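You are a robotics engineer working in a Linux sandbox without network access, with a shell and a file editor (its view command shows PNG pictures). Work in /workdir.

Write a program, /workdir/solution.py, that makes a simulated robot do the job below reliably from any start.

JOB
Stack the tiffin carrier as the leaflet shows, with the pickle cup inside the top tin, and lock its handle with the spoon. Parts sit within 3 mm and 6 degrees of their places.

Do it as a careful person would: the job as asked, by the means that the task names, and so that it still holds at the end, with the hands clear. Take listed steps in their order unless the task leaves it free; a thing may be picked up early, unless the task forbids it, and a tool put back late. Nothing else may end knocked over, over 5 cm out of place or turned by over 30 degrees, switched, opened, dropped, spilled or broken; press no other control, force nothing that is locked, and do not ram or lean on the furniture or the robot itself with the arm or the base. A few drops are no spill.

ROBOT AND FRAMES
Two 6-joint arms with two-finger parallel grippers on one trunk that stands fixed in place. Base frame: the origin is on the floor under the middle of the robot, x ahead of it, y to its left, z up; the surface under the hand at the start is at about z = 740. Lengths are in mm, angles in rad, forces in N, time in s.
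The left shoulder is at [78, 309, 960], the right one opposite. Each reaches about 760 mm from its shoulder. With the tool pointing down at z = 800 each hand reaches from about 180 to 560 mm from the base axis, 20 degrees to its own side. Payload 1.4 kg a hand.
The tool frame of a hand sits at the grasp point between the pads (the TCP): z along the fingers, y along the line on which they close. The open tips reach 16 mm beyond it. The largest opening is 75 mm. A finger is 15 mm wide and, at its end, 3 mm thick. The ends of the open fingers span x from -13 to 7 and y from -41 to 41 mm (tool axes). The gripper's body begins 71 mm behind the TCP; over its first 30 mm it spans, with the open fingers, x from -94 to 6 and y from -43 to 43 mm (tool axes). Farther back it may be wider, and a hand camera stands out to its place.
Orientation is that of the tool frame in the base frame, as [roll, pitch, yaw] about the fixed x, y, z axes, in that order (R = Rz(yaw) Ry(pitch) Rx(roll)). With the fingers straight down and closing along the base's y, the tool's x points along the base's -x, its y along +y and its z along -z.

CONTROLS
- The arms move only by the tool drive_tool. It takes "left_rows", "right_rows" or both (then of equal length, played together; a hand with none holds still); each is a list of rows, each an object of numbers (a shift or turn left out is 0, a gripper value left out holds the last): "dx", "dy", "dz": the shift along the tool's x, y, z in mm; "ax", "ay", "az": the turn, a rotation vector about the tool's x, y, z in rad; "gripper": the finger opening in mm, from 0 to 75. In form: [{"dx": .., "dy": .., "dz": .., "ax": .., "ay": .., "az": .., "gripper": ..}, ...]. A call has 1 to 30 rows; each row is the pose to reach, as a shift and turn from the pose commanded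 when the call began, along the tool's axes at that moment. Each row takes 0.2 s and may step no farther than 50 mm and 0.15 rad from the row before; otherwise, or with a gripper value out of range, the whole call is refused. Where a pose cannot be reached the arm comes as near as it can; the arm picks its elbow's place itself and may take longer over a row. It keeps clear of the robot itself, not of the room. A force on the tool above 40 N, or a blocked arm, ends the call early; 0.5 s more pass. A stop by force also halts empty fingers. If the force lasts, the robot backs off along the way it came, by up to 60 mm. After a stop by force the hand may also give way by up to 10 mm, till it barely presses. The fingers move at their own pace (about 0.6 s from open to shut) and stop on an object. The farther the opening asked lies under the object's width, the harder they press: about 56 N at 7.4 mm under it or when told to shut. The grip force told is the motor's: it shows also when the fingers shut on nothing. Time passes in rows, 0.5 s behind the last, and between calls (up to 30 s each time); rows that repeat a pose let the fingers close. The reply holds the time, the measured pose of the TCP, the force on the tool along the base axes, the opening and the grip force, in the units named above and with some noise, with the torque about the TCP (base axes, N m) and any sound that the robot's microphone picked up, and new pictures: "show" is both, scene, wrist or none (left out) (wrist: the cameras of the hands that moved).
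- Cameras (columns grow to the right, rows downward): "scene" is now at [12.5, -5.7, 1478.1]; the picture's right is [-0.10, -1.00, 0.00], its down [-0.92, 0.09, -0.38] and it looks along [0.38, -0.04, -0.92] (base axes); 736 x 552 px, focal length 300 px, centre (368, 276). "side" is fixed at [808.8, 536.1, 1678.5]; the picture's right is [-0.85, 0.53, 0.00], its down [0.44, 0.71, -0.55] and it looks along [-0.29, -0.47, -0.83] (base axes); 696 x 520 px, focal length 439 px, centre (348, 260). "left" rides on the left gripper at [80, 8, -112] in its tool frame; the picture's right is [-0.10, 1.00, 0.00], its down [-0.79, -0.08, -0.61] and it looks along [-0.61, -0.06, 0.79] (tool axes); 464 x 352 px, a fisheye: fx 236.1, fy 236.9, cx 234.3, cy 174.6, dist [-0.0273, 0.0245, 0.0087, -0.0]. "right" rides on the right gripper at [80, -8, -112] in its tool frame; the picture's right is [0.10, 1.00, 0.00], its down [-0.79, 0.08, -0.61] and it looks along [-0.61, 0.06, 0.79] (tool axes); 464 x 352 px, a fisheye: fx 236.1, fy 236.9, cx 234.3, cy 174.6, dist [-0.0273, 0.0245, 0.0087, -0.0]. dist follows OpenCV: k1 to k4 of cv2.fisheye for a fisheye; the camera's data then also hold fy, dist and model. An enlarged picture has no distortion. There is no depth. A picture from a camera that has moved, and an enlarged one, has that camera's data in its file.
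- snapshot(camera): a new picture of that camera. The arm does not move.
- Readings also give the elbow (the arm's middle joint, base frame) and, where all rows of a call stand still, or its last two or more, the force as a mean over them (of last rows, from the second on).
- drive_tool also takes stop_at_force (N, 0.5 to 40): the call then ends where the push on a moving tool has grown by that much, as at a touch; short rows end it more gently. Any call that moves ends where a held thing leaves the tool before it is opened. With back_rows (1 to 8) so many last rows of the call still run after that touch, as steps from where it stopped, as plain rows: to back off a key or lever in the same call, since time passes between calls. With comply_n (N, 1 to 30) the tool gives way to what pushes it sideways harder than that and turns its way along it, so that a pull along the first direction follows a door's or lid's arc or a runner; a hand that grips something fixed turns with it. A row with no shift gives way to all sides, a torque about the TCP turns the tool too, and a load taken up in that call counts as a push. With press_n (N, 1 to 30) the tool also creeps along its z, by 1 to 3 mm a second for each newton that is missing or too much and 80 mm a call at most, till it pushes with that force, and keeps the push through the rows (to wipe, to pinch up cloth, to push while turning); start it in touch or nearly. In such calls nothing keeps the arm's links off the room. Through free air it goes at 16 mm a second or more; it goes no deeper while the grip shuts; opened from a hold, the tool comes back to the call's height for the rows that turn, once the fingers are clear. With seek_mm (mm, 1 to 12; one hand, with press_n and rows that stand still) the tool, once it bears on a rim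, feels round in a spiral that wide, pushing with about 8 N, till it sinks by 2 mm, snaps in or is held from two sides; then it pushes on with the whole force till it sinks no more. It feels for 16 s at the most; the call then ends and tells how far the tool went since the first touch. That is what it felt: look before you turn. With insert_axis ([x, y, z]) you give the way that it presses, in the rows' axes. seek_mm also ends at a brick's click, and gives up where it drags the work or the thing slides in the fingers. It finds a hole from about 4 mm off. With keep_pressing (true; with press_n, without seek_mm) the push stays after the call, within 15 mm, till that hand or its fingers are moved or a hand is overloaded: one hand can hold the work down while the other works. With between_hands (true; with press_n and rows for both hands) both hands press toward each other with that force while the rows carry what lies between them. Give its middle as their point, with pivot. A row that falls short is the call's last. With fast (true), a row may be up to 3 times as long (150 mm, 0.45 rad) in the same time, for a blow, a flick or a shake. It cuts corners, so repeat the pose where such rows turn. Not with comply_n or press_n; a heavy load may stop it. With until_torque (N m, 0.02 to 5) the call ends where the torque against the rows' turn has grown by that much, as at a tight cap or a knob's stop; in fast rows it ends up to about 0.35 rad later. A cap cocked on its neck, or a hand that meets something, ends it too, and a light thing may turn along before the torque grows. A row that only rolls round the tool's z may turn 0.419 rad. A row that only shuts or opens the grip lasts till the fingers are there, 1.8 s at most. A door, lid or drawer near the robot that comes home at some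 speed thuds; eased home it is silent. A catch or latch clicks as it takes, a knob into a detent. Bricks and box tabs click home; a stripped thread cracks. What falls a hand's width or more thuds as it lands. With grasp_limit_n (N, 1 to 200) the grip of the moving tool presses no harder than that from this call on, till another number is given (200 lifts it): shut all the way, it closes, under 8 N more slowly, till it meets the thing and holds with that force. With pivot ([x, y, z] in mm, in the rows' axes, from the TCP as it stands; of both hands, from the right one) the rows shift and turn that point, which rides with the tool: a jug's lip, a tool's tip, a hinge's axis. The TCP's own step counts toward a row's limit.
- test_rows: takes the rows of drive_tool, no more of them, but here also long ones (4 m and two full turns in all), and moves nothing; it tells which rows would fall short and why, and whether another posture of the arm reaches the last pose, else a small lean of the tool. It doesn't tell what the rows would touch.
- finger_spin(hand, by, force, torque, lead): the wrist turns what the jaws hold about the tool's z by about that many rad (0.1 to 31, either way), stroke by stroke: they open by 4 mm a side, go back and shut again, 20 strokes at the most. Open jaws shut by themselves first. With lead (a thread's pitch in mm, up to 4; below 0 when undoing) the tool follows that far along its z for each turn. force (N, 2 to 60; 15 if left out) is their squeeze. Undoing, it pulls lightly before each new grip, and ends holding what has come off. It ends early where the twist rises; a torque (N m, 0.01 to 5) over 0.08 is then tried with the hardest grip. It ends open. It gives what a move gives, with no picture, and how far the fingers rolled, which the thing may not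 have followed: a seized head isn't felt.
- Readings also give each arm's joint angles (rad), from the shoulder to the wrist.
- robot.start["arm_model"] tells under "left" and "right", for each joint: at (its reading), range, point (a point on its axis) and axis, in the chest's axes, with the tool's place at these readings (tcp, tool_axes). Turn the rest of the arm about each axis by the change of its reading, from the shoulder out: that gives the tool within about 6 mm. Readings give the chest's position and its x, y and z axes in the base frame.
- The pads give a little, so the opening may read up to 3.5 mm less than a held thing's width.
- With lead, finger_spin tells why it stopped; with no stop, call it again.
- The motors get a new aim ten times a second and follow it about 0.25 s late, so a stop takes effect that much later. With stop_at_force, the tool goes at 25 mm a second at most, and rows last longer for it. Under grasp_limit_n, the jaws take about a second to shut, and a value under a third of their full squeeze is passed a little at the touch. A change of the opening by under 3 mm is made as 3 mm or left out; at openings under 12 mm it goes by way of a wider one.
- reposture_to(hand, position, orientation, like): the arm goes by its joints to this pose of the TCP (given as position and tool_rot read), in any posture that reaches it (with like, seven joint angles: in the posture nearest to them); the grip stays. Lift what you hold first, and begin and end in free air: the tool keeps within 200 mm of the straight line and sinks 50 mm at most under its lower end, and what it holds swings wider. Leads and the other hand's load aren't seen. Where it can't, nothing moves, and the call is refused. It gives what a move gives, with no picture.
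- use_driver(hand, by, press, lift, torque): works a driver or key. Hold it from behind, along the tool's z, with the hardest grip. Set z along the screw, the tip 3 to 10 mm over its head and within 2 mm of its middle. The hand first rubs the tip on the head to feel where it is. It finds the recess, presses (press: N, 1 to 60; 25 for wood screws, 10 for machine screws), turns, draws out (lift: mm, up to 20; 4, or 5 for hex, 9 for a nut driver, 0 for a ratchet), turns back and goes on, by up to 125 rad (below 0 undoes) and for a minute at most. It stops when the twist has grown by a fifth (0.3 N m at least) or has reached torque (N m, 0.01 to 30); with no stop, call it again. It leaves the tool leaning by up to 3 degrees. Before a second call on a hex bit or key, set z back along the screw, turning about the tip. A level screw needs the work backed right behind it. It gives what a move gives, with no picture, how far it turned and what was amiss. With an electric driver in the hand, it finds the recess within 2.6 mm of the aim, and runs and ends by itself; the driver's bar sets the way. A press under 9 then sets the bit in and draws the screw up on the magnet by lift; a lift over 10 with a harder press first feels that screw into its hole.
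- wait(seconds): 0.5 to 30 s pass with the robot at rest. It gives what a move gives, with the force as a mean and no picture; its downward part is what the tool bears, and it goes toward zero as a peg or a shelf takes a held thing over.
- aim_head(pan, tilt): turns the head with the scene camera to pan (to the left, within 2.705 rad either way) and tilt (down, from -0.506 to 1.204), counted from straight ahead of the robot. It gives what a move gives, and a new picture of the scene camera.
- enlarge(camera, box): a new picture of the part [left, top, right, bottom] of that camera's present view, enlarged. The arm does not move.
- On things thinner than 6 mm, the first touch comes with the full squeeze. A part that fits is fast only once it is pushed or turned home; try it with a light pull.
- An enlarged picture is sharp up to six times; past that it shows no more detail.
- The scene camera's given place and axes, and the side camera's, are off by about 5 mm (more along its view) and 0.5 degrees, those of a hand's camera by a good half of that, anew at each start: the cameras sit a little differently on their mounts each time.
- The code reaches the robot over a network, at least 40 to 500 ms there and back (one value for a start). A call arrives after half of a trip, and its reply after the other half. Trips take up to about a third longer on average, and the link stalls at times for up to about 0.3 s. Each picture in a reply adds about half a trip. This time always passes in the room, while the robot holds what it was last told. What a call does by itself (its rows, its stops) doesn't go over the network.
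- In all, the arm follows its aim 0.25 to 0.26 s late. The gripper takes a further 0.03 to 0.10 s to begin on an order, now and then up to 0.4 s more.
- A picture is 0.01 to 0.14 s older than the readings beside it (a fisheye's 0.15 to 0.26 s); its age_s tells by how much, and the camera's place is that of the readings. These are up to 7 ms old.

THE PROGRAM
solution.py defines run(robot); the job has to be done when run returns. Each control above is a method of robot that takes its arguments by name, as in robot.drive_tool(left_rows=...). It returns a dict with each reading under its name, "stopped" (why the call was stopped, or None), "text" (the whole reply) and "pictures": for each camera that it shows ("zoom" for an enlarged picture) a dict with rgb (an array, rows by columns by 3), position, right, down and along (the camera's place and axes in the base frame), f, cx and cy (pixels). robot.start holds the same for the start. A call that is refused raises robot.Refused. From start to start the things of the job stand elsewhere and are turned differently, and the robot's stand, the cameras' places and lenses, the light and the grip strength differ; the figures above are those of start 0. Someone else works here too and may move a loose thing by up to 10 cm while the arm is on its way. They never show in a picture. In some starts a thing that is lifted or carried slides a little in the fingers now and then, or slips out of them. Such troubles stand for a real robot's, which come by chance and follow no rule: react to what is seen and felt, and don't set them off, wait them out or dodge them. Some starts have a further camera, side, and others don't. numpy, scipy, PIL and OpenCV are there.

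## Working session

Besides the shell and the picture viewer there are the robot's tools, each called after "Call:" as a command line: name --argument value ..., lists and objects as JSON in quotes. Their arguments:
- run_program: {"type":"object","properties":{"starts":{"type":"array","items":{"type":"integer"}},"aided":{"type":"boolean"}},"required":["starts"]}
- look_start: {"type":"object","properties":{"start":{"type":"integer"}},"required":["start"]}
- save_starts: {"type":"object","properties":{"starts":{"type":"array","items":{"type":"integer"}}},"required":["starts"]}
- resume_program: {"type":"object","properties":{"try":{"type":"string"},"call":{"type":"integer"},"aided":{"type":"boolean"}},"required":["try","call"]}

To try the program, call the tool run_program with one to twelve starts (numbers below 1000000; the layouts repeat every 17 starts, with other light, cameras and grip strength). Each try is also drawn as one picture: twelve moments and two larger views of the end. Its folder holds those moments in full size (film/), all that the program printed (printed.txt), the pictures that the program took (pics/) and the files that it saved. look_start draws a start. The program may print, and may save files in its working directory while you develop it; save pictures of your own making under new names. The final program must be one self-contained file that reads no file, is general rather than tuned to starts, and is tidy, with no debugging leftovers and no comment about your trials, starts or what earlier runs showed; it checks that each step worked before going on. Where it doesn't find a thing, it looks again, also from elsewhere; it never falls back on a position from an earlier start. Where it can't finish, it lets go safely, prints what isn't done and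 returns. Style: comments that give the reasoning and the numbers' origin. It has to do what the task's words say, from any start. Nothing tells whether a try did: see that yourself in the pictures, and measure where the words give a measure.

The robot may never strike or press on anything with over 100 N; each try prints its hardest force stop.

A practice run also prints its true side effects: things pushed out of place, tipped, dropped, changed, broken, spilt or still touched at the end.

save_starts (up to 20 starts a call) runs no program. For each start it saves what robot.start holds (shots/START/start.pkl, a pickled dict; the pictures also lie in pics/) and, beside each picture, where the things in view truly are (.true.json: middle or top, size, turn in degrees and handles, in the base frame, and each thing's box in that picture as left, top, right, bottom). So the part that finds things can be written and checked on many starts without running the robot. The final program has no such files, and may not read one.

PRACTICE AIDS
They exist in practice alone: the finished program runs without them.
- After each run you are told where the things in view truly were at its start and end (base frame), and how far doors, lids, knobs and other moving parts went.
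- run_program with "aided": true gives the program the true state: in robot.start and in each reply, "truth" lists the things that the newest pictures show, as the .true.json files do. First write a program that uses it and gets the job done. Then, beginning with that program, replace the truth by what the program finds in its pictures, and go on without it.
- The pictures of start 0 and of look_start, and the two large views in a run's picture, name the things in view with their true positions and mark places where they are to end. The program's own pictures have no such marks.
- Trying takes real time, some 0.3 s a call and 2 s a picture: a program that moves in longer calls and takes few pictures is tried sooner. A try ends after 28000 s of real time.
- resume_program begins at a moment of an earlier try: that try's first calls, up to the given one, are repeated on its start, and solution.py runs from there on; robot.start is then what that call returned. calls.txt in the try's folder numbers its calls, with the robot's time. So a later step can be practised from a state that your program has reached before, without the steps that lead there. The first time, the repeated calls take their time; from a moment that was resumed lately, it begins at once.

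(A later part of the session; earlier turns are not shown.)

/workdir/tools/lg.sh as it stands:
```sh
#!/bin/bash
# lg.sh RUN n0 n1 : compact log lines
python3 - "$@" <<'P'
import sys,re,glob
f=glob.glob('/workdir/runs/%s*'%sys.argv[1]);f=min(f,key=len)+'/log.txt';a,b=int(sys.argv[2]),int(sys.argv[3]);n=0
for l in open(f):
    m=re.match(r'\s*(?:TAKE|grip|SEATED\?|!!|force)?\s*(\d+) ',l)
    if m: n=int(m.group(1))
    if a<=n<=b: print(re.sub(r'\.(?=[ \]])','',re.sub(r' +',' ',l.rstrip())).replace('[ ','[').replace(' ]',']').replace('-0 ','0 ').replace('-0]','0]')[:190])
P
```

```bash
cd /workdir; cat src/60_job.py | sed -n 1,400p
```

```text
# --------------------------------------------------------------------- job

# Ways to a goal are lists of stops: a shift from it, in its axes laid level, and the mm allowed.
ON_TO_TABLE = [(48 * Z, np.inf), (14 * Z, 2.5)]

# Held by its shank, the spoon goes in till the fingers near the handle, 49 mm short of home.
# Its tip comes over the handle's end 102 mm before that, and to the first post 91 mm before.
THREADED = pose((49, 0, 1.2), ON_REST[:3, :3])  # from its seat, in the middle of the window
THREADING = [(149 * X + 6 * Z, np.inf), (110 * X + 4 * Z, 1.5), (98 * X + 3 * Z, 1.5),
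             (95 * X, 0.7), (84 * X, 1.3), (65 * X, 1.8), (33 * X, 2.5), (0 * X, 2.5)]
# In the frame's axes, where the left hand looks on meanwhile: so that it hides nothing from the
# head, and sees the shank against the table, from 50 degrees further round.
WITNESS = pose((-62, 43, 318), tool_axes(-20 * DEG, 36 * DEG, 40 * DEG))
# With its bowl level the spoon stands on an edge of its shank, and would roll 15 degrees to a
# flat. So it is left just short of level, leaning on the windows' sides.
LEANING = rot(2.7 * DEG * X)
CUP_SQUEEZE = 20  # N; the thin cup would give under the full grip


def way_down(kind, z):
    """The way to a seat at height z in the frame."""
    clear = POST_TOP - z  # how high the part must be held to pass over the posts
    if kind == "lid":
        # It passes the posts by under 2 mm, so it comes in between them from the far side,
        # where its round edge finds the gap. Its plug is 18 mm deep, and tight for the last 8.
        return [(62 * Y + 48 * Z, np.inf), (26 * Y + 26 * Z, 2.0), (23 * Z, 1.0), (12 * Z, 2.5)]
    if kind == "tin":
        # Its foot passes the posts' tips, and then its lugs, 29 mm up, take them. A tip may
        # catch there, so that step is too short to wedge it.
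        stops = [(clear + 28, np.inf), (clear + 6, 0.9), (clear - 23, 1.2), (clear - 34, 1.3),
                 *[(height, 2.0) for height in np.arange(clear - 80, 25, -50)], (9, 1.5)]
    elif kind == "cup":  # no seat centres it, so it is steered till it stands
        stops = [(clear + 12, np.inf), (50, 2.0), (22, 1.5), (5, 1.2), (-1.5, 0.7)]
    else:
        stops = [(clear + 28, np.inf), (clear + 5, 0.8), (clear - 8, 1.8), (6, 1.8)]
    return [(height * Z, slack) for height, slack in stops]


def in_base_axes(stops, goal):
    return [(rot(Z * yaw_of(goal)) @ shift, slack) for shift, slack in stops]


class Move:
    """One way to bring a part to a goal, and what it costs; its stops are in the base axes."""

    def __init__(self, cost=np.inf, part=None, hand=None, grasp=None, goal=None):
        self.cost, self.part, self.hand, self.grasp, self.goal = cost, part, hand, grasp, goal
        self.stops, self.stacking = ON_TO_TABLE, False

    @property
    def lift(self):
        """How far the part is first raised; one that sits badly goes back to its first stop."""
        if self.stacking and self.part.distance(self.goal) < 40:
            return Z * (self.stops[0][0][2] + self.goal[2, 3] - self.part.place[2, 3])
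        # The heavy frame sags.
        return Z * (48 if self.part.kind == "frame" else 32) + self.part.out_from_plate

    def adapt(self, roll, slide):
        """Lets the spoon keep an unforeseen roll in the fingers, and slides these along it."""
        self.goal, self.grasp = rolled(self.goal, roll), copy.copy(self.grasp)
        self.grasp.tool = pose(slide * X, rot(-roll * X)) @ self.grasp.tool
        return self.grasp

    def has_route(self, solids):
        tool = self.grasp.tool
        return route(self.hand, shifted(self.part.place @ tool, self.lift),
                     shifted(self.goal @ tool, self.stops[0][0]),
                     laden_balls(self.grasp.width, self.part.kind, inv(tool)), solids) is not None


def cheapest(moves):
    return min(moves, key=lambda move: move.cost, default=Move())


class Job:
    def __init__(self, robot):
        self.rig = Rig(robot)
        self.arms = self.rig.arms
        self.bench = Bench(self.rig)
        self.site = None
        self.repeats = 0  # of the last touch on this part: pressing a lid, levelling the spoon
        self.tried = []  # the grasps used on this layer; a retry rather takes another

    # Planning

    def arrivals(self, kind, goal, solids, stops):
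        """For each hand and family of grasps: (cost, grasp) for setting a part down at goal."""
        entry = np.array([shift for shift, _ in stops])
        watched = shifted(goal, entry[1])
        # The share of its edges that the gripper may well hide from the head camera.
        bearable = {"lid": 0.52, "cup": 1.0}.get(kind, 0.4)

        def further_cost(hand, grasp):
            tool = watched @ grasp.tool
            bodies = [apply(tool, body) for body in gripper_bodies(grasp.width)]
            drawn = Drawn(kind, watched, self.bench.plan.view, bodies + link_bodies(hand, tool))
            hidden = (1 - len(drawn.pixels) / drawn.total) / bearable
            return grasp.cost + hidden**4 if hidden < 1.25 else np.inf

        return {(hand, family): found for hand in self.arms for family, found
                in best_by_family(hand, kind, goal, solids, entry, further_cost).items()}

    def direct_moves(self, part, goal, arrivals, solids):
        """The moves to goal in a single grasp, best first."""
        moves = []
        for hand in self.arms:
            picks = best_by_family(hand, part.kind, part.place, solids)
            for family, (cost, grasp) in picks.items():
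                if (hand, family) in arrivals:
                    more, twin = arrivals[hand, family]
                    more += 2.5 * self.tried.count((part.kind, hand, family))
                    moves.append(Move(cost + more, part, hand, grasp,
                                      goal @ twin.tool @ inv(grasp.tool)))
        return sorted(moves, key=lambda move: move.cost)

    def move_aside(self, part, site, onward):
        """The best move to a free spot; onward(place) is the cost of going on from there."""
        bench = self.bench
        solids = bench.solids(part)
        hands = [hand for hand in self.arms if best_by_family(hand, part.kind, part.place, solids)]

        def awkwardness(spot):  # an arm is most at ease about 330 mm ahead of its foot
            return min((norm(spot - ARM_FOOT[hand] * [1, 0.8, 0] - [330, 0, TABLE])
                        for hand in hands), default=0)

        spots, best = [], Move()
        for spot in sorted(bench.free_spots(part, site), key=awkwardness):
            if len(spots) >= 8 or best.cost < 4 + 2 * len(spots):
                break
            if all(norm(spot - other) > 60 for other in spots):
                spots.append(spot)
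                for yaw in [0] if part.kind in ROUND else np.arange(-180, 0, 30) * DEG:
                    goal = level(spot, yaw) @ (OFF_REST if part.kind == "spoon" else np.eye(4))
                    arrivals = self.arrivals(part.kind, goal, solids, ON_TO_TABLE)
                    move = cheapest(self.direct_moves(part, goal, arrivals, solids))
                    if move.cost < best.cost:
                        move.cost += onward(goal)
                    if move.cost < best.cost and move.has_route(solids):
                        best = move
        return best

    def move_toward(self, part, goal, stops):
        """The move to goal, or to a spot where the part can be taken anew if that is easier."""
        solids, stacking = self.bench.solids(part), stops is not ON_TO_TABLE
        stops = in_base_axes(stops, goal)
        arrivals = self.arrivals(part.kind, goal, solids, stops)
        direct = Move()
        for move in self.direct_moves(part, goal, arrivals, solids)[:12]:
            move.stops, move.stacking = stops, stacking
            if move.has_route(solids):
                direct = move
                break
        if direct.cost < 10:
            return direct
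        detour = self.move_aside(part, goal, lambda place: 3 + cheapest(self.direct_moves(
            Part(part.kind, place), goal, arrivals, solids)).cost)
        return cheapest([direct, detour])

    def blockers(self, site):
        """Loose parts so near the site that the frame, or later the hand, would lack room."""
        room = {"tin": 150, "lid": 140, "cup": 125, "handle": 165, "spoon": 0}
        return [part for part in self.bench.loose if part.distance(site) < room[part.kind]]

    def choose_site(self):
        """Where to stack: in reach of both hands, with the posts square to the head's sight.

        The camera judges depth worst, and that way the posts' tapered tips forgive the most.
        """
        bench = self.bench
        spoons = bench.parts_of("spoon")
        fixed = bench.fixtures + [solid for spoon in spoons
                                  for solid in part_solids("spoon", spoon.place)]

        def cost(site):
            x, y, _ = foot = site[:3, 3]
            low = min(solid.distance(foot + Z * 15) for solid in fixed)
            high = min(solid.distance(foot + Z * 200) for solid in bench.fixtures)
            reach = np.hypot(x - 60, abs(y) + 300)  # of the farther arm
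            return ((max(reach - 410, 0) / 22) ** 2 + (max(350 - x, 0) / 20) ** 2
                    + (max(110 - low, 0) / 27) ** 4 + (max(200 - high, 0) / 15) ** 2
                    + 2.5 * len(self.blockers(site)))

        def spoon_cost(site, spoon):
            """Of fetching it from between the robot's plate and the stack, with room to spare."""
            site = shifted(site, -12 * X)
            solids = [plate_moved(10)] + [solid for kind, z in [("frame", 0), *LAYERS]
                                          for solid in part_solids(kind, shifted(site, Z * z))]
            goal = site @ SPOON_SEAT @ THREADED
            arrivals = self.arrivals("spoon", goal, solids, in_base_axes(THREADING, goal))
            return min(cheapest(self.direct_moves(spoon, goal, arrivals, solids)).cost, 40)

        best, least = None, np.inf
        for site in sorted((bench.facing_head(np.array([x, y, TABLE]))
                            for x in range(320, 500, 10) for y in range(-140, 141, 10)), key=cost):
            if cost(site) < least - 2:  # no way with the spoon costs less than that
                total = cost(site) + sum(spoon_cost(site, spoon) for spoon in spoons)
                if total < least:
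                    best, least = site, total
        return best

    # Looking

    def edge_on(self, arm, part):
        """Whether a strong lean has brought the hand's camera down to the plane of the rim."""
        sight = self.rig.camera(arm.hand)[:3, 3] - apply(part.place, Z[None] * HEIGHT["tin"])[0]
        return part.kind == "tin" and unit(sight) @ part.place[:3, 2] < np.sin(13 * DEG)

    def sight_part(self, arm, part, span):
        """Learns from the hand's camera where the tool truly is against a standing part."""
        if self.edge_on(arm, part):
            return
        hiding = arm.bodies(fingers_only=True)
        if arm.load:  # it hides the part's top only as far as it stands above that
            body, top = Part(arm.load.kind, arm.tool @ arm.load.in_hand).body, part.body[:, 2].max()
            if body[:, 2].max() > top:
                hiding.append(np.maximum(body, (-np.inf, -np.inf, top)))
        view = self.rig.enlarged(arm.hand, part.body, span / 2 + 4)
        model, spread, turn = self.bench.model(part, close=True), FREE, 8 * DEG
        # From right above, these show their turn less well than they did at the first look.
        if span < 20 and model in ("frame", "spoon"):
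            spread, turn = spreads(10, 6, 0.5, 0.5), 0
        elif span < 20 and model in ("handle", "spoon on table"):
            spread, turn = spreads(10, 6, 2, 3), 3 * DEG
        may_have_fallen = span > 20 and model == "spoon on table"
        fit = (locate_rolled if may_have_fallen else locate)(
            model, part.place, view, span, spread, turn, self.bench.hiders(part), hiding)
        if not (fit.good and arm.seen_at(part.place @ inv(fit.place) @ arm.tool)):
            if not (may_have_fallen and fit.good and fit.share > 0.65):
                raise Setback(f"the {part.kind} isn't where it was")
            part.place = fit.place  # it lies higher, tipped or rolled

    def sight_load(self, arm):
        """Learns from the hand's camera how the load sits in the fingers."""
        load = arm.load
        if not arm.holds:
            raise Setback(f"the {load.kind} has slipped out")
        part = Part(load.kind, arm.tool @ load.in_hand)
        # The cup and the spoon show well only against the table; they are taken to sit as gripped.
        if part.kind not in ("cup", "spoon") and not self.edge_on(arm, part):
            view = self.rig.enlarged(arm.hand, part.body, 10)
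            fit = locate(part.kind, part.place, view, 14, turn=14 * DEG,
                         bodies=arm.bodies(fingers_only=True))
            if fit.good and (fit.share > 0.7 or apart(fit.place, part.place) < 8):
                load.in_hand = inv(arm.tool) @ fit.place

    def watch(self, arm, arrived, stacking):
        """Learns where the load truly is, and the frame if stacking.

        On arrival the tool may be some centimetres off; after that it strays but little.
        """
        load, bench = arm.load, self.bench
        span, spread = (32, spreads(20, 6, 4, 5)) if arrived else (10, spreads(10, 2.5, 1.5, 3))
        # The head camera judges the height and tilt of small parts poorly. Past the cup and the
        # handle, the hand's own camera sees the stack; the spoon has the other hand as a witness.
        by_hand = stacking and load.kind in ("cup", "handle")
        witnessed = stacking and load.kind == "spoon"
        if arrived or by_hand:
            self.sight_load(arm)
        if by_hand:
            self.sight_part(arm, bench.stack[-1], span)
            if load.kind == "cup":
                return
            spread = spreads(10, 0.8, 0.4, 5)
        part = Part(load.kind, arm.tool @ load.in_hand)
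        points = np.vstack([part.body, bench.frame.body]) if stacking else part.body
        view = self.rig.enlarged("scene", points, span)
        riders = [apply(inv(part.place), body) for body in arm.bodies()]
        model, turn = bench.model(part), 9 * DEG
        if part.kind == "frame":  # one post is behind the hand, and the other edge on
            model, turn, spread = "frame base", 0, spreads(20, 6, 4, 0.1)
        fit = locate(model, part.place, view, span, spread, turn, riders + bench.hiders(part))
        sure = fit.good
        if witnessed and fit.share > 0.5:  # two views make up for how little each shows
            fit = self.witness(fit.place, view, riders, arrived)
            sure = fit.share > 0.5
            if not sure and not arrived and apart(fit.place, part.place) < 2.5:
                return  # a post may hide it from the witness; the head has it where it should be
        if sure and load.kind == "spoon":
            # The readings are up to 6 degrees off; by any more, it has rolled in the fingers.
            roll = roll_of(inv(arm.reading @ load.in_hand) @ fit.place)
            load.in_hand = rolled(load.in_hand, roll - np.clip(roll, -6 * DEG, 6 * DEG))
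        if not (sure and arm.seen_at(fit.place @ inv(load.in_hand))):
            if arrived:
                raise Setback(f"the {load.kind} isn't seen in the hand")
            self.watch(arm, True, stacking)  # it may have slid in the fingers
        elif stacking:
            hands = [body for each in self.arms.values() for body in each.bodies()]
            fit = locate("frame", bench.frame.place, view, 8, spreads(4, 0.01, 0.001, 0.6), 0,
                         bench.hiders(bench.frame), hands + [Part(load.kind, fit.place).body])
            if fit.share > 0.6 and fit.seen > 0.15:
                bench.frame.place = fit.place
            elif arrived and fit.share < 0.4:
                raise Setback("the frame isn't where it was")

    def post_witness(self):
        """Brings the left hand's camera to the stack, and learns its pose from the handle."""
        arm, bench = self.arms["left"], self.bench
        # It steps back along its sight from an upright right hand, to keep 45 mm off that wrist.
        upright = max(1 - self.arms["right"].load.grasp.lean / (20 * DEG), 0)
        post = bench.frame.place @ shifted(WITNESS, upright * np.array([-30, 10, 30]))
        arm.travel(post, bench.solids(), 75)
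        self.sight_part(arm, bench.stack[-1], 40)
        arm.glide(post)
        self.sight_part(arm, bench.stack[-1], 12)

    def witness(self, place, head_view, riders, unsure):
        """The spoon's pose by the head's view and the left hand's together."""
        spoon = Part("spoon", place)
        bodies = [apply(place, body) for body in riders + self.bench.hiders(spoon)]
        view = self.rig.enlarged("left", spoon.body, 25 if unsure else 12)
        fingers = self.arms["left"].bodies(fingers_only=True)
        sights = [("spoon", head_view, bodies), ("spoon shank", view, bodies + fingers)]
        return triangulate(place, sights, 16 if unsure else 6,
                           spreads(20, 10, 5, 5, roll=6 if unsure else 0.05))

    # Handling

    def park(self, arm):
        """Takes the arm out of the head camera's sight, but not beyond the table's edge."""
        side = np.sign(ARM_FOOT[arm.hand][1])
        edge = abs(self.bench.table[3 if side > 0 else 2])
        swing = side * np.arcsin(np.clip((edge - 335) / 304, 0.2, 0.9))
        tool = pose(ARM_FOOT[arm.hand] + rot(Z * swing) @ (200, 0, 30), tool_axes(swing, 0))
        if apart(arm.tool, tool) > 25:
            arm.travel(tool, self.bench.solids())

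    def close_on(self, move, squeeze=200):
        """Comes down on the part by the hand's camera, and grips it."""
        arm, part, grasp = self.arms[move.hand], move.part, move.grasp
        self.tried.append((part.kind, move.hand, grasp.family))
        expected = part.place
        arm.travel(expected @ grasp.tool @ grasp.way_in[0], self.bench.solids(), grasp.opening)
        self.bench.forget(part)  # whatever happens now, it will have to be looked for anew
        landmark = part.kind == "cup" and self.bench.tin_round(part) or part
        self.sight_part(arm, landmark, 36)
        if self.bench.model(part, close=True) == "spoon on table":
            slide = self.bench.past_block(part, arm.hand) if len(self.tried) > 1 else 0.0
            grasp = move.adapt(roll_of(part.place) - roll_of(expected), slide)
        _, over, around = part.place @ grasp.tool @ grasp.way_in
        for stop, slack in ((over, 2.0), (around, 1.2)):
            arm.way_out, reading = arm.reading, arm.reading_for(stop)
            if apart(reading, off_plate(reading[None], arm.opening)[0]) > 3 * slack:
                raise Setback("the robot's plate is in the way")
            for _ in range(5):
                arm.glide(stop, slack=slack, loose=0 * Z)
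                self.sight_part(arm, landmark, 10)
                # A part that keeps drawing away from the fingers is being pushed by them.
                pushed = stop is around and apart(reading, arm.reading_for(stop), Z) > 9
                if apart(arm.tool, stop) < 1.3 * slack or pushed:
                    break
            if apart(arm.tool, stop) > 3.5 * slack:
                raise Setback(f"the fingers don't get round the {part.kind}")
        arm.grip(0, grasp_limit_n=squeeze)
        if not grasp.width / 2 < arm.opening < grasp.width + 4:
            arm.grip(grasp.opening)
            raise Setback(f"the fingers missed the {part.kind}")
        arm.load, arm.way_out = Load(part.kind, grasp, part.place, arm.reading_for(around)), None
        # What the tool was off its mark stays, save along the line on which the fingers close.
        arm.load.in_hand = shifted(arm.load.in_hand, (inv(arm.tool) @ around)[:3, 3] * [1, 0, 1])
        return arm

    def guide(self, arm, goal, stops, stacking):
        """Brings the load through its stops, looking and correcting at each.

        goal() is asked anew after each look, for the frame may be nudged on the way.
        """
        load, frame = arm.load, self.bench.frame
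        stood, end = frame.place, goal()
        # What counts is the end that goes in first, across the way that it goes.
        spoon = load.kind == "spoon"
        lead, way = pose(-100 * X * spoon), end[:3, 0] if spoon else Z
        for index, (shift, slack) in enumerate(stops):
            for _ in range(6):
                arm.glide(shifted(end, shift) @ inv(load.in_hand), 7,
                          slack * (1 - 0.35 * spoon), way)
                self.watch(arm, False, stacking)
                end = goal()
                miss = apart(arm.tool @ load.in_hand @ lead, shifted(end, shift) @ lead, way)
                # Once it is lined up, a wide miss means that it is caught, and mustn't be forced.
                caught = index > 0 and miss > 5.5 or frame.distance(stood) > 9
                if miss < 1.3 * slack or caught:
                    break
            if miss > 3 * slack or caught:
                raise Setback(f"the {load.kind} doesn't line up with its place")

    def carry(self, move):
        """Takes the part to its goal and lets it go there."""
        kind, stacking, goal = move.part.kind, move.stacking, self.bench.with_frame(move.goal)
        arm = self.close_on(move, CUP_SQUEEZE if kind == "cup" else 200)
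        lifted = shifted(arm.tool, move.lift)
        if move.lift[0]:  # first out of its rest's notches
            arm.glide(shifted(arm.tool, 11 * Z))
        arm.glide(lifted)
        self.sight_load(arm)
        outside = shifted(move.goal, move.stops[0][0]) @ inv(arm.load.in_hand)
        arm.travel(outside, self.bench.solids(move.part))
        if kind == "spoon" and stacking:
            self.thread(arm, move, outside)
```

```bash
cd /workdir; cat src/60_job.py | sed -n 400,702p
```

```text
            self.thread(arm, move, outside)
            return
        self.watch(arm, True, stacking)
        self.guide(arm, goal, move.stops[1:], stacking)
        if move.stops[-1][0][2] > 0:  # the soft arm aims a little too low, so that it surely stands
            arm.glide(shifted(goal(), -2.5 * Z) @ inv(arm.load.in_hand), stride=4)
        if stacking and kind == "lid":
            self.press_lid(arm)
        self.let_go(arm, outside)
        if not stacking:
            move.part.place = move.goal
            if kind != "frame":
                self.bench.loose.append(move.part)

    def thread(self, arm, move, outside):
        """Puts the spoon through the first window, and tips it till it all but hangs there."""
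        goal = self.bench.with_frame(move.goal)
        self.post_witness()
        for tries_left in (2, 1, 0):  # backing off is far safer than putting it back on its rest
            try:
                self.watch(arm, True, False)
                # By the head alone, the tip may be some mm nearer to the handle than it seems.
                before = move.stops[1][0] + 6 * move.goal[:3, 0]
                arm.glide(shifted(goal(), before) @ inv(arm.load.in_hand))
                arm.way_out = arm.reading_for(outside)
                self.watch(arm, True, True)
                self.guide(arm, goal, move.stops[1:], True)
                break
            except Setback as setback:
                if not (tries_left and arm.holds and arm.aim_is_sure):
                    raise
                print("Trying again:", setback)
                arm.back_out()
        window = self.bench.frame.place @ pose((POST_X, 0, SILL + WINDOW / 2))
        arm.load.origin = arm.way_out = None
        arm.glide(window @ pose(0 * Z, rot(12 * DEG * Y)) @ inv(window) @ arm.tool, 7)
        self.let_go(arm)

    def centre_cup(self, cup):
        """Shifts the cup to the middle of its tin, just off the floor."""
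        goal, solids = matched("cup", self.bench.seat(), cup.place), self.bench.solids()
        if len(self.tried) > 1:  # what one shift has left over, the next would leave too
            goal = shifted(goal, 0.4 * offset(cup.place, goal)[0] * [1, 1, 0])

        def further_cost(hand, grasp):
            return grasp.cost + strain(hand, (goal @ grasp.tool @ grasp.way_in)[None],
                                       gripper_balls(grasp.opening), solids)[0]

        move = cheapest(
            Move(cost + 1.5 * self.tried.count(("cup", hand, family)), cup, hand, grasp, goal)
            for hand in self.arms for family, (cost, grasp)
            in best_by_family(hand, "cup", cup.place, solids, None, further_cost).items())
        if move.part is None:
            raise Setback("the fingers have no room round the cup")
        arm = self.close_on(move, CUP_SQUEEZE)
        arm.glide(shifted(arm.tool, 6 * Z))
        self.guide(arm, self.bench.with_frame(goal), way_down("cup", 0)[-2:], True)
        self.let_go(arm, shifted(arm.tool, 80 * Z))

    def press_lid(self, arm):
        """A lid takes up to 25 N; the joints' friction may add to that, so a retry is harder."""
        self.repeats += 1
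        arm.load.origin = None  # pulling it out now would lift the tin with it
        arm.press_down(27 if self.repeats == 1 else 35)

    def let_go(self, arm, away=None):
        grasp, arm.load = arm.load.grasp, None
        arm.grip(grasp.opening)
        arm.glide(shifted(arm.tool @ grasp.way_in[1], 8 * Z), 15)
        if away is not None and away[2, 3] > arm.tool[2, 3]:
            arm.glide(away, 20)

    # The steps

    def prepare(self):
        for arm in self.arms.values():
            sure = arm.measure_mount()
            self.park(arm)
            if not sure:
                arm.measure_mount()
        self.bench.first_survey()
        for kind in ("spoon", "handle", "cup"):  # they bear on the site
            self.search(kind)
        self.site = self.choose_site()

    def set_out_frame(self):
        """One move toward having the frame on the site, with room round it; tells if it is."""
        site, frame = self.site, self.bench.frame
        shift, turn = offset(site, frame.place)
        there = norm(shift) < 20 and norm(turn) < 12 * DEG
        moves = [self.move_aside(part, site, lambda place: 0) for part in self.blockers(site)]
        move = cheapest(moves if moves or there else [self.move_toward(frame, site, ON_TO_TABLE)])
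        if move.part is None:
            if there:
                return True
            raise Setback("no way to move the frame into reach")
        self.carry(move)
        return False

    def search(self, kind):
        """The loose parts of a kind. The hands look for any that the head can't see."""
        bench = self.bench
        bench.find_loose()
        for hand, y in (("right", -40), ("left", 190), ("right", -300), ("left", 450)):
            if not bench.parts_of(kind):
                arm = self.arms[hand]
                arm.travel(pose((255, y, 985), tool_axes(0, -10 * DEG)), bench.solids(), 75)
                # The readings leave the camera some degrees off; a known part tells by how much.
                known = [part for part in bench.loose + (bench.stack[-1:] or [bench.frame])
                         if part.kind != "cup"]
                for part in sorted(known, key=lambda part: part.distance(arm.tool))[:3]:
                    with contextlib.suppress(Setback):
                        self.sight_part(arm, part, 36)
                        break
                bench.find_under(hand, kind)
                self.park(arm)
        return bench.parts_of(kind)

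    def add_layer(self, tried):
        """One move toward having the next layer seated; tells if it already is."""
        bench = self.bench
        kind, z = LAYERS[len(bench.layers)]
        top = bench.next_layer() if tried else None
        if top and bench.accept(top):
            self.repeats, self.tried = 0, []
            return True
        if top and kind == "cup":
            self.centre_cup(top)
            return False
        if tried and not top and bench.cup_has_slid():
            return False
        parts = [top] if top else self.search(kind)
        if not top and not bench.layers and not self.set_out_frame():
            return False
        seat, stops = bench.seat(), way_down(kind, z)
        move = cheapest(self.move_toward(part, seat, stops) for part in parts)
        if move.part is None:
            raise Setback(f"no {kind} is in view and in reach")
        if (top and kind == "lid" and top.place[2, 3] < seat[2, 3] + 11
                and tilt_of(top.place) < 5 * DEG):
            arm = self.close_on(move)  # it is in the tin, but not home
            self.press_lid(arm)
            self.let_go(arm, shifted(arm.tool, seat[:3, :3] @ stops[0][0]))
        else:
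            self.carry(move)
        return False

    def lock(self, tried):
        """One move toward having the spoon through both posts; tells if it already is."""
        bench = self.bench
        spoon, seat = tried and bench.spoon_in_posts(), bench.spoon_seat()
        if not spoon:
            bench.loose = []  # its place is taken anew, against the stack that now stands by it
            move = cheapest(self.move_toward(spoon, seat @ THREADED, THREADING)
                            for spoon in self.search("spoon"))
            if move.part is None:
                raise Setback("the spoon isn't in view and in reach")
            self.carry(move)
            return False
        lie = inv(seat) @ spoon.place
        move = cheapest(Move(cost, spoon, "right", grasp, seat) for cost, grasp in best_by_family(
            "right", "bowl", spoon.place, bench.solids(), None, own_cost).values())
        # The windows leave it 1.3 mm of play to each side, which counts toward the 3 mm allowed.
        if abs(lie[0, 3]) < 1.6 and abs(lie[1, 3]) < 2.2 and norm(lie[1:3, 0]) < 2.5 * DEG:
            if abs(roll_of(lie)) < 4.4 * DEG:
                return True
            self.repeats += 1
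            if self.repeats > 7 or move.part is None:
                print("The handle is locked, but the spoon's bowl isn't level.")
                return True
        if move.part:
            self.slide_home(move)
        elif lie[0, 3] > 25:
            self.roll_spoon(spoon)
        else:
            raise Setback("the spoon's bowl isn't in reach")
        return False

    def roll_spoon(self, spoon):
        """Takes the hanging spoon by its neck, and rolls it so that its bowl can be pinched."""
        wrong = roll_of(spoon.place) - roll_of(THREADED)
        turn = np.clip(-wrong, -35 * DEG, 35 * DEG)
        grasp = Grasp("spoon", "neck", 42 * X, 9, np.pi, 20 * DEG, 0, wrong + turn / 2, (4.5, 22))
        move = Move(0, spoon, "right", grasp, rolled(spoon.place, turn))
        arm = self.close_on(move)
        arm.load.origin = None
        arm.glide(move.goal @ inv(arm.load.in_hand))
        self.let_go(arm)

    def slide_home(self, move):
        """Steers the spoon into the second post, pinching its bowl so lightly that it pivots."""
        arm, seat = self.close_on(move, 8), self.bench.spoon_seat
        arm.load.origin = None
        post = POST_X - SPOON_SEAT[0, 3]

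        def lying():
            return inv(seat()) @ arm.tool @ arm.load.in_hand

        # Laid level, it no longer tips the handle, and shows to the left hand under the arch.
        arm.glide(seat() @ pose(lying()[0, 3] * X, LEANING) @ inv(arm.load.in_hand), 7)
        self.post_witness()
        self.watch(arm, True, True)
        roll = roll_of(lying())  # kept as it is: between the fingers it shows poorly
        sill, home = 0.0, -1.3  # the opening fingers draw it back by that much

        def goal():
            """It rides on the first sill like a lever, so each look tells how high that is."""
            nonlocal sill
            here = lying()
            sill = (sill + np.clip(here[2, 3] + here[2, 0] * (post - here[0, 3]), -1.5, 2)) / 2
            return (seat() @ pose((post, 0, sill), rot(Y * (1 - sill) / (2 * POST_X)))
                    @ pose(-post * X, rot(roll * X)))

        # Its tip meets the second window 23 mm short of home.
        stops = (47, 2.2), (29, 0.8), (16, 1.6), (home, 1.6)
        self.guide(arm, goal, [(short * seat()[:3, 0], slack) for short, slack in stops
                               if short < lying()[0, 3] + 9], True)
        for _ in range(3):
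            short = lying()[0, 3] - home
            if abs(short) < 0.7:
                break
            arm.glide(shifted(arm.tool, -short * seat()[:3, 0]), slack=0.5, loose=0 * Z)
            self.watch(arm, False, True)
        # The shank meets the windows' sides when the bowl is 2.1 mm off the middle.
        across = apply(lying(), BOWL * X[None])[0, 1]
        arm.glide(shifted(arm.tool, -(3.5 + across) * seat()[:3, 1]), 2)
        self.let_go(arm)

    def recover(self):
        """Sets down whatever is held where it came from, and parks the hands, a free one first."""
        for arm in sorted(self.arms.values(), key=lambda arm: bool(arm.load)):
            load = arm.load
            if load and (load.origin is None or not arm.holds):
                arm.load = None
                arm.grip(load.grasp.opening)
            arm.back_out()
            safe = TABLE + POST_TOP + (55 if arm.load else 25)
            if arm.tool[2, 3] < safe or not arm.aim_is_sure:
                near = bool(self.bench.frame) and self.bench.frame.distance(arm.tool) < 130
                arm.rise_to(max(safe * near, arm.tool[2, 3] + (15 if near else 45)))
            if arm.load:
                tool = load.origin @ inv(load.in_hand)
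                frame = self.bench.frame if load.kind == "frame" else None
                lift = Z * 45 + Part(load.kind, load.origin).out_from_plate
                arm.travel(shifted(tool, lift), self.bench.solids(frame))
                arm.shift, arm.skew = offset(load.origin_reading, load.origin @ load.grasp.tool)
                arm.glide(shifted(tool, Z * (30 if frame else 12)), slack=1.0)
                arm.follow([arm.reading_for(shifted(tool, -Z * 2))], 5, stop_at_force=15)
                self.let_go(arm, shifted(tool, lift + 20 * Z))
                arm.rise_to(arm.tool[2, 3])
            self.park(arm)

    def achieve(self, step):
        """Repeats a step, with a new look before each move, till it finds itself done."""
        setbacks, upset = 0, False
        for tries in range(20):
            try:
                if upset:
                    self.recover()
                    upset = False
                if tries:
                    for arm in self.arms.values():
                        self.park(arm)
                    self.bench.find_frame()
                if step(tries > 0):
                    return
            except (Setback, self.rig.robot.Refused) as setback:
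                setbacks, upset = setbacks + 1, True
                if setbacks == 7:
                    raise
                print("Trying again:", setback)
        raise Setback("too many tries")

    def finish(self):
        while len(self.bench.layers) < len(LAYERS):
            self.achieve(self.add_layer)
        self.achieve(self.lock)

    def give_up(self):
        """Frees and parks the hands. What can't be put back is lowered till it stands."""
        troubles = (Setback, self.rig.robot.Refused)
        with contextlib.suppress(*troubles):
            self.recover()
        for arm in self.arms.values():
            with contextlib.suppress(*troubles):
                if arm.load:
                    down = shifted(arm.reading, Z * (TABLE - arm.tool[2, 3]))
                    arm.follow(straight(arm.reading, down), 5, stop_at_force=12)
                    self.let_go(arm)
                self.park(arm)


def run(robot):
    job = None
    try:
        job = Job(robot)
        job.prepare()
        job.finish()
    except (Setback, robot.Refused) as setback:
        if job:
            job.give_up()
        left = [kind for kind, _ in LAYERS[len(job.bench.layers) if job else 0:]] + ["spoon"]
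        print(f"Not done, as {setback}. Still to go on: {', '.join(left)}.")
```

```bash
cd /workdir; sed -n 95,194p src/10_geom.py; tools/lg.sh 057_start227 238 275 | cut -c1-260
```

```text
    """Fingers down, leant about the closing line so that they point toward yaw."""
    return rot(Z * yaw) @ rot(X * roll) @ rot(-Y * lean) @ FINGERS_DOWN


def offset(a, b):
    """The shift and the turn, along the base axes, that lead from the pose a to the pose b."""
    return b[:3, 3] - a[:3, 3], rotvec(b[:3, :3] @ a[:3, :3].T)


def apart(a, b, loose=np.zeros(3)):
    """How far two poses differ, in mm, counting only half along the loose direction.

    A degree counts as 1 mm, as it does at a tin's rim.
    """
    shift, turn = offset(a, b)
    return max(norm(shift - 0.5 * loose * (shift @ loose)), norm(turn) / DEG)


def between(a, b, share):
    shift, turn = offset(a, b)
    return pose(a[:3, 3] + share * shift, rot(share * turn) @ a[:3, :3])


def straight(a, b):
    return [between(a, b, share) for share in np.linspace(0.08, 1, 12)]


inv = np.linalg.inv

# -------------------------------------------------------------- kinematics
# Link lengths and ranges are those of robot.start["arm_model"]. The joints here are
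# swing, shoulder, elbow bend, wrist pitch, wrist side and roll, alike for both arms.

ARM_FOOT = {"left": np.array([60.0, 300.0, 960.0]), "right": np.array([60.0, -300.0, 960.0])}
SHOULDER_OUT, UPPER_ARM, FOREARM, WRIST_DROP = 20.0, 264.0, 252.24, 74.0
WRIST_IN_TOOL = np.array([-44.0, 0.0, -166.3])
FOREARM_KINK, LINK_RADIUS = 0.2402, 40.0
JOINT_LOW = np.array([-2.58, -1.536, 0.2, -1.536, -1.536, -2.059])  # bend 0 is singular
JOINT_HIGH = np.array([2.58, 2.059, 2.81, 1.536, 1.536, 2.059])


def joints_for(hand, tools):
    """Joint angles for one or many tool poses; too far away shows as bend 0."""
    axes = tools[..., :3, :3]
    wrist = tools[..., :3, 3] + axes @ WRIST_IN_TOOL - ARM_FOOT[hand]
    swing = np.arctan2(wrist[..., 1], wrist[..., 0])
    c, s = np.cos(swing)[..., None], np.sin(swing)[..., None]
    upright = axes @ FINGERS_DOWN
    outward = c * upright[..., 0, :] + s * upright[..., 1, :]
    sideways = c * upright[..., 1, :] - s * upright[..., 0, :]
    pitch = np.arctan2(outward[..., 2], upright[..., 2, 2])
    side = -np.arcsin(np.clip(sideways[..., 2], -1, 1))
    roll = np.arctan2(sideways[..., 0], sideways[..., 1])
    out = norm(wrist[..., :2]) + WRIST_DROP * np.sin(pitch) - SHOULDER_OUT
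    up = wrist[..., 2] + WRIST_DROP * np.cos(pitch)
    cosine = (out**2 + up**2 - UPPER_ARM**2 - FOREARM**2) / (2 * UPPER_ARM * FOREARM)
    bend = np.arccos(np.clip(cosine, -1, 1))
    shoulder = np.arctan2(out, up) - np.arctan2(
        FOREARM * np.sin(bend), UPPER_ARM + FOREARM * np.cos(bend))
    wrist_pitch = pitch - shoulder - bend - FOREARM_KINK + np.pi
    return np.stack([swing, shoulder, bend, wrist_pitch, side, roll], axis=-1)


def tools_at(hand, joints):
    """Tool poses for rows of joint angles."""
    swing, shoulder, bend, wrist_pitch, side, roll = np.atleast_2d(joints).T
    pitch = wrist_pitch + shoulder + bend + FOREARM_KINK - np.pi
    out = (SHOULDER_OUT + UPPER_ARM * np.sin(shoulder) + FOREARM * np.sin(shoulder + bend)
           - WRIST_DROP * np.sin(pitch))
    up = (UPPER_ARM * np.cos(shoulder) + FOREARM * np.cos(shoulder + bend)
          - WRIST_DROP * np.cos(pitch))
    wrist = ARM_FOOT[hand] + np.column_stack([out * np.cos(swing), out * np.sin(swing), up])
    axes = (rot(np.outer(swing, Z)) @ rot(np.outer(pitch, Y)) @ rot(np.outer(side, X))
            @ rot(np.outer(roll, Z)) @ FINGERS_DOWN)
    tools = np.tile(np.eye(4), (len(swing), 1, 1))
    tools[:, :3, :3], tools[:, :3, 3] = axes, wrist - axes @ WRIST_IN_TOOL
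    return tools


def link_points(hand, tools):
    """At each tool pose, middles of the wrist's jutting motor, of the wrist and of the forearm."""
    swing, shoulder, bend, wrist_pitch, *_ = joints_for(hand, tools).T[..., None]

    def along(angle):
        return np.sin(angle) * (np.cos(swing) * X + np.sin(swing) * Y) + np.cos(angle) * Z

    end = (ARM_FOOT[hand] + SHOULDER_OUT * along(np.pi / 2) + UPPER_ARM * along(shoulder)
           + FOREARM * along(shoulder + bend))
    wrist = apply(tools, WRIST_IN_TOOL[None])[:, 0]
    slope = shoulder + bend + FOREARM_KINK
    middles = [wrist + 60 * along(slope + wrist_pitch - np.pi / 2), wrist, (wrist + end) / 2]
    middles += [end - back * along(slope) for back in range(0, 250, 48)]
    return np.stack(middles, axis=1)


def joint_room(hand, tools):
    """How far (rad) the tightest joint is from its end at these poses."""
    joints = joints_for(hand, tools)
    return np.minimum(joints - JOINT_LOW, JOINT_HIGH - joints).min(axis=-1)

 239 examine frame 0.89/0.64 [361.3 -30.5 740] t0.2 y-94 d[0 0.2 0] r[0 0.1 0] F[1 -2 0]
 240 examine lid in tin 0.98/0.98 [362.1 -29.6 821.7] t0.3 y-94 d[0.2 0.7 0] r[-0.1 0.1 0] F[1 -2 0]
SEATED? 240 3 lid [0.2 0.7 0] [-0.1 0.1 0]
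 -> True
TAKE 241 t=460 tin left [468.1 205.6 740] -> [361.6 -30.5 837.8] lean 50 cost 9.8 [1.2 -1]
 243 sight_part tin 0.84/0.84 [473 205.4 732.9] t3.7 y79 d[4.9 -0.2 -7.1] r[1.8 3.3 -1.8] F[-2 1 0]
 grip 247 0 -> 3.4 shift [-10.7 1.2 3.1] skew [-1.8 -3.3 1.8] sag [0.9 -3.1 0.4 -4.4 -0.2 -2.8] F [0.2 -1.9 1.8]
 in hand off [0 0 0.4] [0 0 0]
 in hand off [0 0 0.4] [0 0 0]
 251 watch tin 0.96/0.83 [361.5 -21.8 937.9] t4.2 y-91 d[-1.1 5.7 -3.8] r[-0.9 -3.9 3.4] F[-8 4 -4]
 251 watch frame 0.80/0.47 [361.3 -30.5 740] t0.2 y-94 d[0 0 0] r[0 0 0.1] F[-8 4 -4]
 256 watch tin 0.17/0.14 [384.1 -36.3 883.6] t2.4 y-97 d[14.4 7.1 0.3] r[-0.4 0 -2.1] F[-7 5 2]
 in hand off [0 0 0.4] [0 0 0]
 257 watch tin 0.28/0.24 [346.9 -55.5 883.5] t8.5 y-91 d[-22.8 -12.1 0.2] r[-5.9 2.5 3.8] F[-7 5 2]
257 Trying again: the tin isn't seen in the hand
 force 258 [-10.1 6.7 -2.1] [419.5, -65.7, 911.3]
258 Trying again: no free way for the left arm
259 Trying again: no free way for the left arm
260 Trying again: no free way for the left arm
261 Trying again: no free way for the left arm
262 Trying again: no free way for the left arm
 !! 265 stopped in row 6 (left hand): the force on the tool changed by as much as was asked; the commanded pose now lies on the row's line, as far along as the tool got ["stopped in row 6 (l
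 grip 266 22 -> 22.4 shift [-3 9.3 -0.1] skew [-0.9 -3.9 3.4] sag [-7.2 22 22 -22 22 -7.5] F [4.5 -3.1 1.4]
268 Not done, as no free way for the left arm Still to go on: tin, cup, lid, handle, spoon.
```

```bash
cd /workdir; cat tools/state.py; cat dev/hooks.py | sed -n 1,200p; sed -n 248,262p runs/057_start227/calls.txt | cut -c1-700
```

```text
exec(open('/workdir/tools/lib.py').read())
for f in sorted(glob.glob('src/[4-9]*.py')): exec(compile(open(f).read(),f,'exec'))
_h=open('dev/hooks.py').read();exec(_h[_h.index('def thaw'):_h.index('for _n in')])
def state(run,n):
    d=min(glob.glob('runs/%s*'%run),key=len);S=pickle.load(open(d+'/states.pkl','rb'));k=max(k for k in S if k<=n)
    j=thaw(pickle.loads(S[k]),{})
    C=[l.split() for l in open(d+'/calls.txt')];m=max(int(c[0]) for c in C if c[3]=='snapshot' and int(c[0])<=n)
    j.bench.plan=Plan(View(load(picfile(d,m)),j.rig.head,gains_of(d,'scene')));return j


# DEV HOOKS
import pickle, time, traceback, sys, builtins, base64
np.set_printoptions(precision=1, suppress=True, linewidth=200)
LOG = []; STATES = {}; _logf = []
def log(*a):
    if not _logf: _logf.append(open('log.txt', 'w'))
    builtins.print(*a, file=_logf[0], flush=True)
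def print(*a, **k):
    log(Proxy.n, *a); builtins.print(Proxy.n, *[str(x)[:110] for x in a])
class Proxy:
    n = 0; t = 0.0; last = None; F = np.zeros(3); truth = {}
    def __init__(s, r): s.r = r; s.start = r.start; s.Refused = r.Refused
    def __getattr__(s, k):
        f = getattr(s.r, k)
        def g(**a):
            out = f(**a); Proxy.n += 1; Proxy.last = out if k != 'test_rows' else Proxy.last
            if out.get('time'): Proxy.t = out['time']
            if k == 'test_rows': log('   test', Proxy.n, out['text'][:150].replace('\n', ' | '))
            if k == 'reposture_to': log('   reposture', Proxy.n, np.array(a['position']), out[a['hand'] + '_position'], out['stopped'])
            if k == 'drive_tool':
                h = 'left' if 'left_rows' in a else 'right'
                Proxy.F = np.array(out[h + '_wrist_force'])
                odd = [l for l in out['text'].split('\n') if 'out of reach' in l or not l.startswith(('left', 'right', 'chest', 'head', 'time', 'stops so far'))]
                if out['stopped'] or odd: log('   !!', Proxy.n, out['stopped'], odd)
                if norm(Proxy.F) > 12: log('   force', Proxy.n, Proxy.F, out[h + '_position'])
            return out
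        return g
NAMES = {'tiffin frame': 'frame', 'tiffin tin': 'tin', 'tin lid': 'lid', 'pickle cup': 'cup', 'carrying handle': 'handle', 'locking spoon': 'spoon'}
def true_of(kind, place):
    kind = kind.split()[0]
    T = [t for t in (Proxy.last or {}).get('truth') or [] if NAMES.get(t['name']) == kind]
    if not T: return ''
    t = min(T, key=lambda t: norm(np.array(t['centre']) - place[:3, 3] - Z * HEIGHT[kind] / 2))
    return 'T %d %d %.0f y%d t%d' % (*t['centre'][:2], t['centre'][2] - t['size'][2] / 2 * (kind != 'spoon'), t['yaw'], t['tilt'])
def note(who, kind, guess, view, fit, a=(), k={}):
    LOG.append(dict(n=getattr(view, 'n', Proxy.n), who=who, kind=kind, guess=guess, cam=view.place, a=a, k=k, fit=fit.place, share=fit.share, truth=(Proxy.last or {}).get('truth')))
    d, r = offset(guess, fit.place)
    log(' %3d %-10s %-6s %.2f/%.2f %s t%.1f y%.0f d%s r%s F%s %s' % (Proxy.n, who, kind, fit.share, fit.seen, fit.place[:3, 3], tilt_of(fit.place) / DEG, yaw_of(fit.place) / DEG, d, r / DEG, np.rint(Proxy.F).astype(int), true_of(kind, fit.place)))
_locate = locate
def locate(kind, guess, view, span, spread=FREE, turn=8 * DEG, riders=(), bodies=()):
    fit = _locate(kind, guess, view, span, spread, turn, riders, bodies)
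    fr = sys._getframe(1)
    while fr.f_code.co_name in ('<genexpr>', 'likeliest', 'locate_rolled'): fr = fr.f_back
    note(fr.f_code.co_name, kind, guess, view, fit, (span, spread, turn), dict(riders=riders, bodies=bodies))
    return fit
_triangulate = triangulate
def triangulate(place, sights, span, spread):
    fit = _triangulate(place, sights, span, spread)
    note('stereo', 'spoon', place, sights[1][1], fit, (span, spread), dict(bodies=sights[1][2]))
    if JOB:
        P = inv(JOB[0].bench.spoon_seat()) @ fit.place
        log('       tip', apply(P, -100 * X[None])[0], 'bowl', apply(P, BOWL * X[None])[0], 'rot', rotvec(P[:3, :3]) / DEG, 'shown %.0f' % shank_shown(fit.place[None], *sights[1][1:])[0])
    return fit
JOB = []
def after(cls, name, f):
    o = getattr(cls, name)
    def g(*a, **k):
        r = o(*a, **k); f(r, *a, **k); return r
    setattr(cls, name, g)
def before(cls, name, f):
    o = getattr(cls, name)
    def g(*a, **k):
        f(*a, **k); return o(*a, **k)
    setattr(cls, name, g)
SUMMARY = []
before(Job, "achieve", lambda s, *a: JOB.insert(0, s))
def _take(s, m, *a, **k):
    SUMMARY.append('%s@%d' % (m.part.kind[:3], Proxy.n))
    log('TAKE', Proxy.n, 't=%.0f' % Proxy.t, m.part.kind, m.hand, m.part.place[:3, 3], '->', m.goal[:3, 3], 'lean %.0f cost %.1f' % (m.grasp.family[1] / DEG, m.cost), np.array(m.grasp.family[0]))
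before(Job, 'close_on', _take)
after(Rig, 'enlarged', lambda r, *a, **k: setattr(r, 'n', Proxy.n))
after(Arm, 'grip', lambda r, s, o, **k: log('   grip', Proxy.n, o, '->', s.opening, 'shift', s.shift, 'skew', s.skew / DEG, 'sag', s.sag * 1000, 'F', Proxy.F))
after(Arm, 'seen_at', lambda r, s, t: LOG.append(dict(n=Proxy.n, who='seen', hand=s.hand, reading=s.reading, tool=t, load=s.load and s.load.kind)))
after(Job, 'sight_load', lambda r, s, arm: log('     in hand off', *[v * k for v, k in zip(offset(inv(arm.load.grasp.tool), arm.load.in_hand), (1, 1 / DEG))]))
before(Bench, 'accept', lambda s, p: log('SEATED?', Proxy.n, len(s.layers), p.kind, *[v * k for v, k in zip(offset(s.seat(), p.place), (1, 1 / DEG))]))
after(Bench, 'accept', lambda r, s, p: (SUMMARY.append('ok' if r else 'NO'), log('   ->', r)))
def freeze(o, memo):
    if isinstance(o, (Plan, Proxy)): return None
    if isinstance(o, dict): return {k: (('shape', v.shape) if k == 'rgb' else freeze(v, memo)) for k, v in o.items() if k not in ('pictures', 'truth')}
    if isinstance(o, list): return [freeze(v, memo) for v in o]
    if type(o).__name__ in globals() and hasattr(o, '__dict__'):
        if id(o) not in memo:
            memo[id(o)] = d = {'__c': type(o).__name__}; d.update(freeze(o.__dict__, memo))
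        return memo[id(o)]
    return o
def thaw(o, memo):
    if isinstance(o, list): return [thaw(v, memo) for v in o]
    if not isinstance(o, dict): return o
    if '__c' not in o: return {k: (np.zeros(v[1], np.uint8) if k == 'rgb' else thaw(v, memo)) for k, v in o.items()}
    if id(o) not in memo:
        c = globals()[o['__c']]; memo[id(o)] = x = c.__new__(c); x.__dict__.update({k: thaw(v, memo) for k, v in o.items() if k != '__c'})
    return memo[id(o)]
for _n in ('add_layer', 'lock'):
    if hasattr(Job, _n): before(Job, _n, lambda s, *a: STATES.__setitem__(Proxy.n, pickle.dumps(freeze(s, {}))))
def revive(robot, blob, n):
    job = thaw(pickle.loads(base64.b64decode(blob)), {}); job.rig.robot = robot; Proxy.n = n
    if not hasattr(job.rig, 'gains'): job.rig.gains = dict(scene=1, left=1, right=1)
    job.bench.plan = Plan(job.rig.overview()); return job
_run = run
def run(robot):
    try: _run(Proxy(robot))
    except Exception: builtins.print(traceback.format_exc()[-700:]); log(traceback.format_exc())
    pickle.dump(LOG, open('log.pkl', 'wb')); pickle.dump(STATES, open('states.pkl', 'wb'))
    builtins.print(' '.join(SUMMARY), 'cpu %.0f' % time.process_time())
248 479.4 s drive_tool
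249 486.6 s drive_tool
250 491.1 s drive_tool
251 491.4 s enlarge
252 495.6 s drive_tool
253 498.2 s drive_tool
254 500.7 s drive_tool
255 503.3 s drive_tool
256 503.6 s enlarge
257 504.1 s enlarge
258 507.5 s drive_tool
259 511.4 s drive_tool
260 515.8 s drive_tool
261 520.1 s drive_tool
262 524.5 s drive_tool
```

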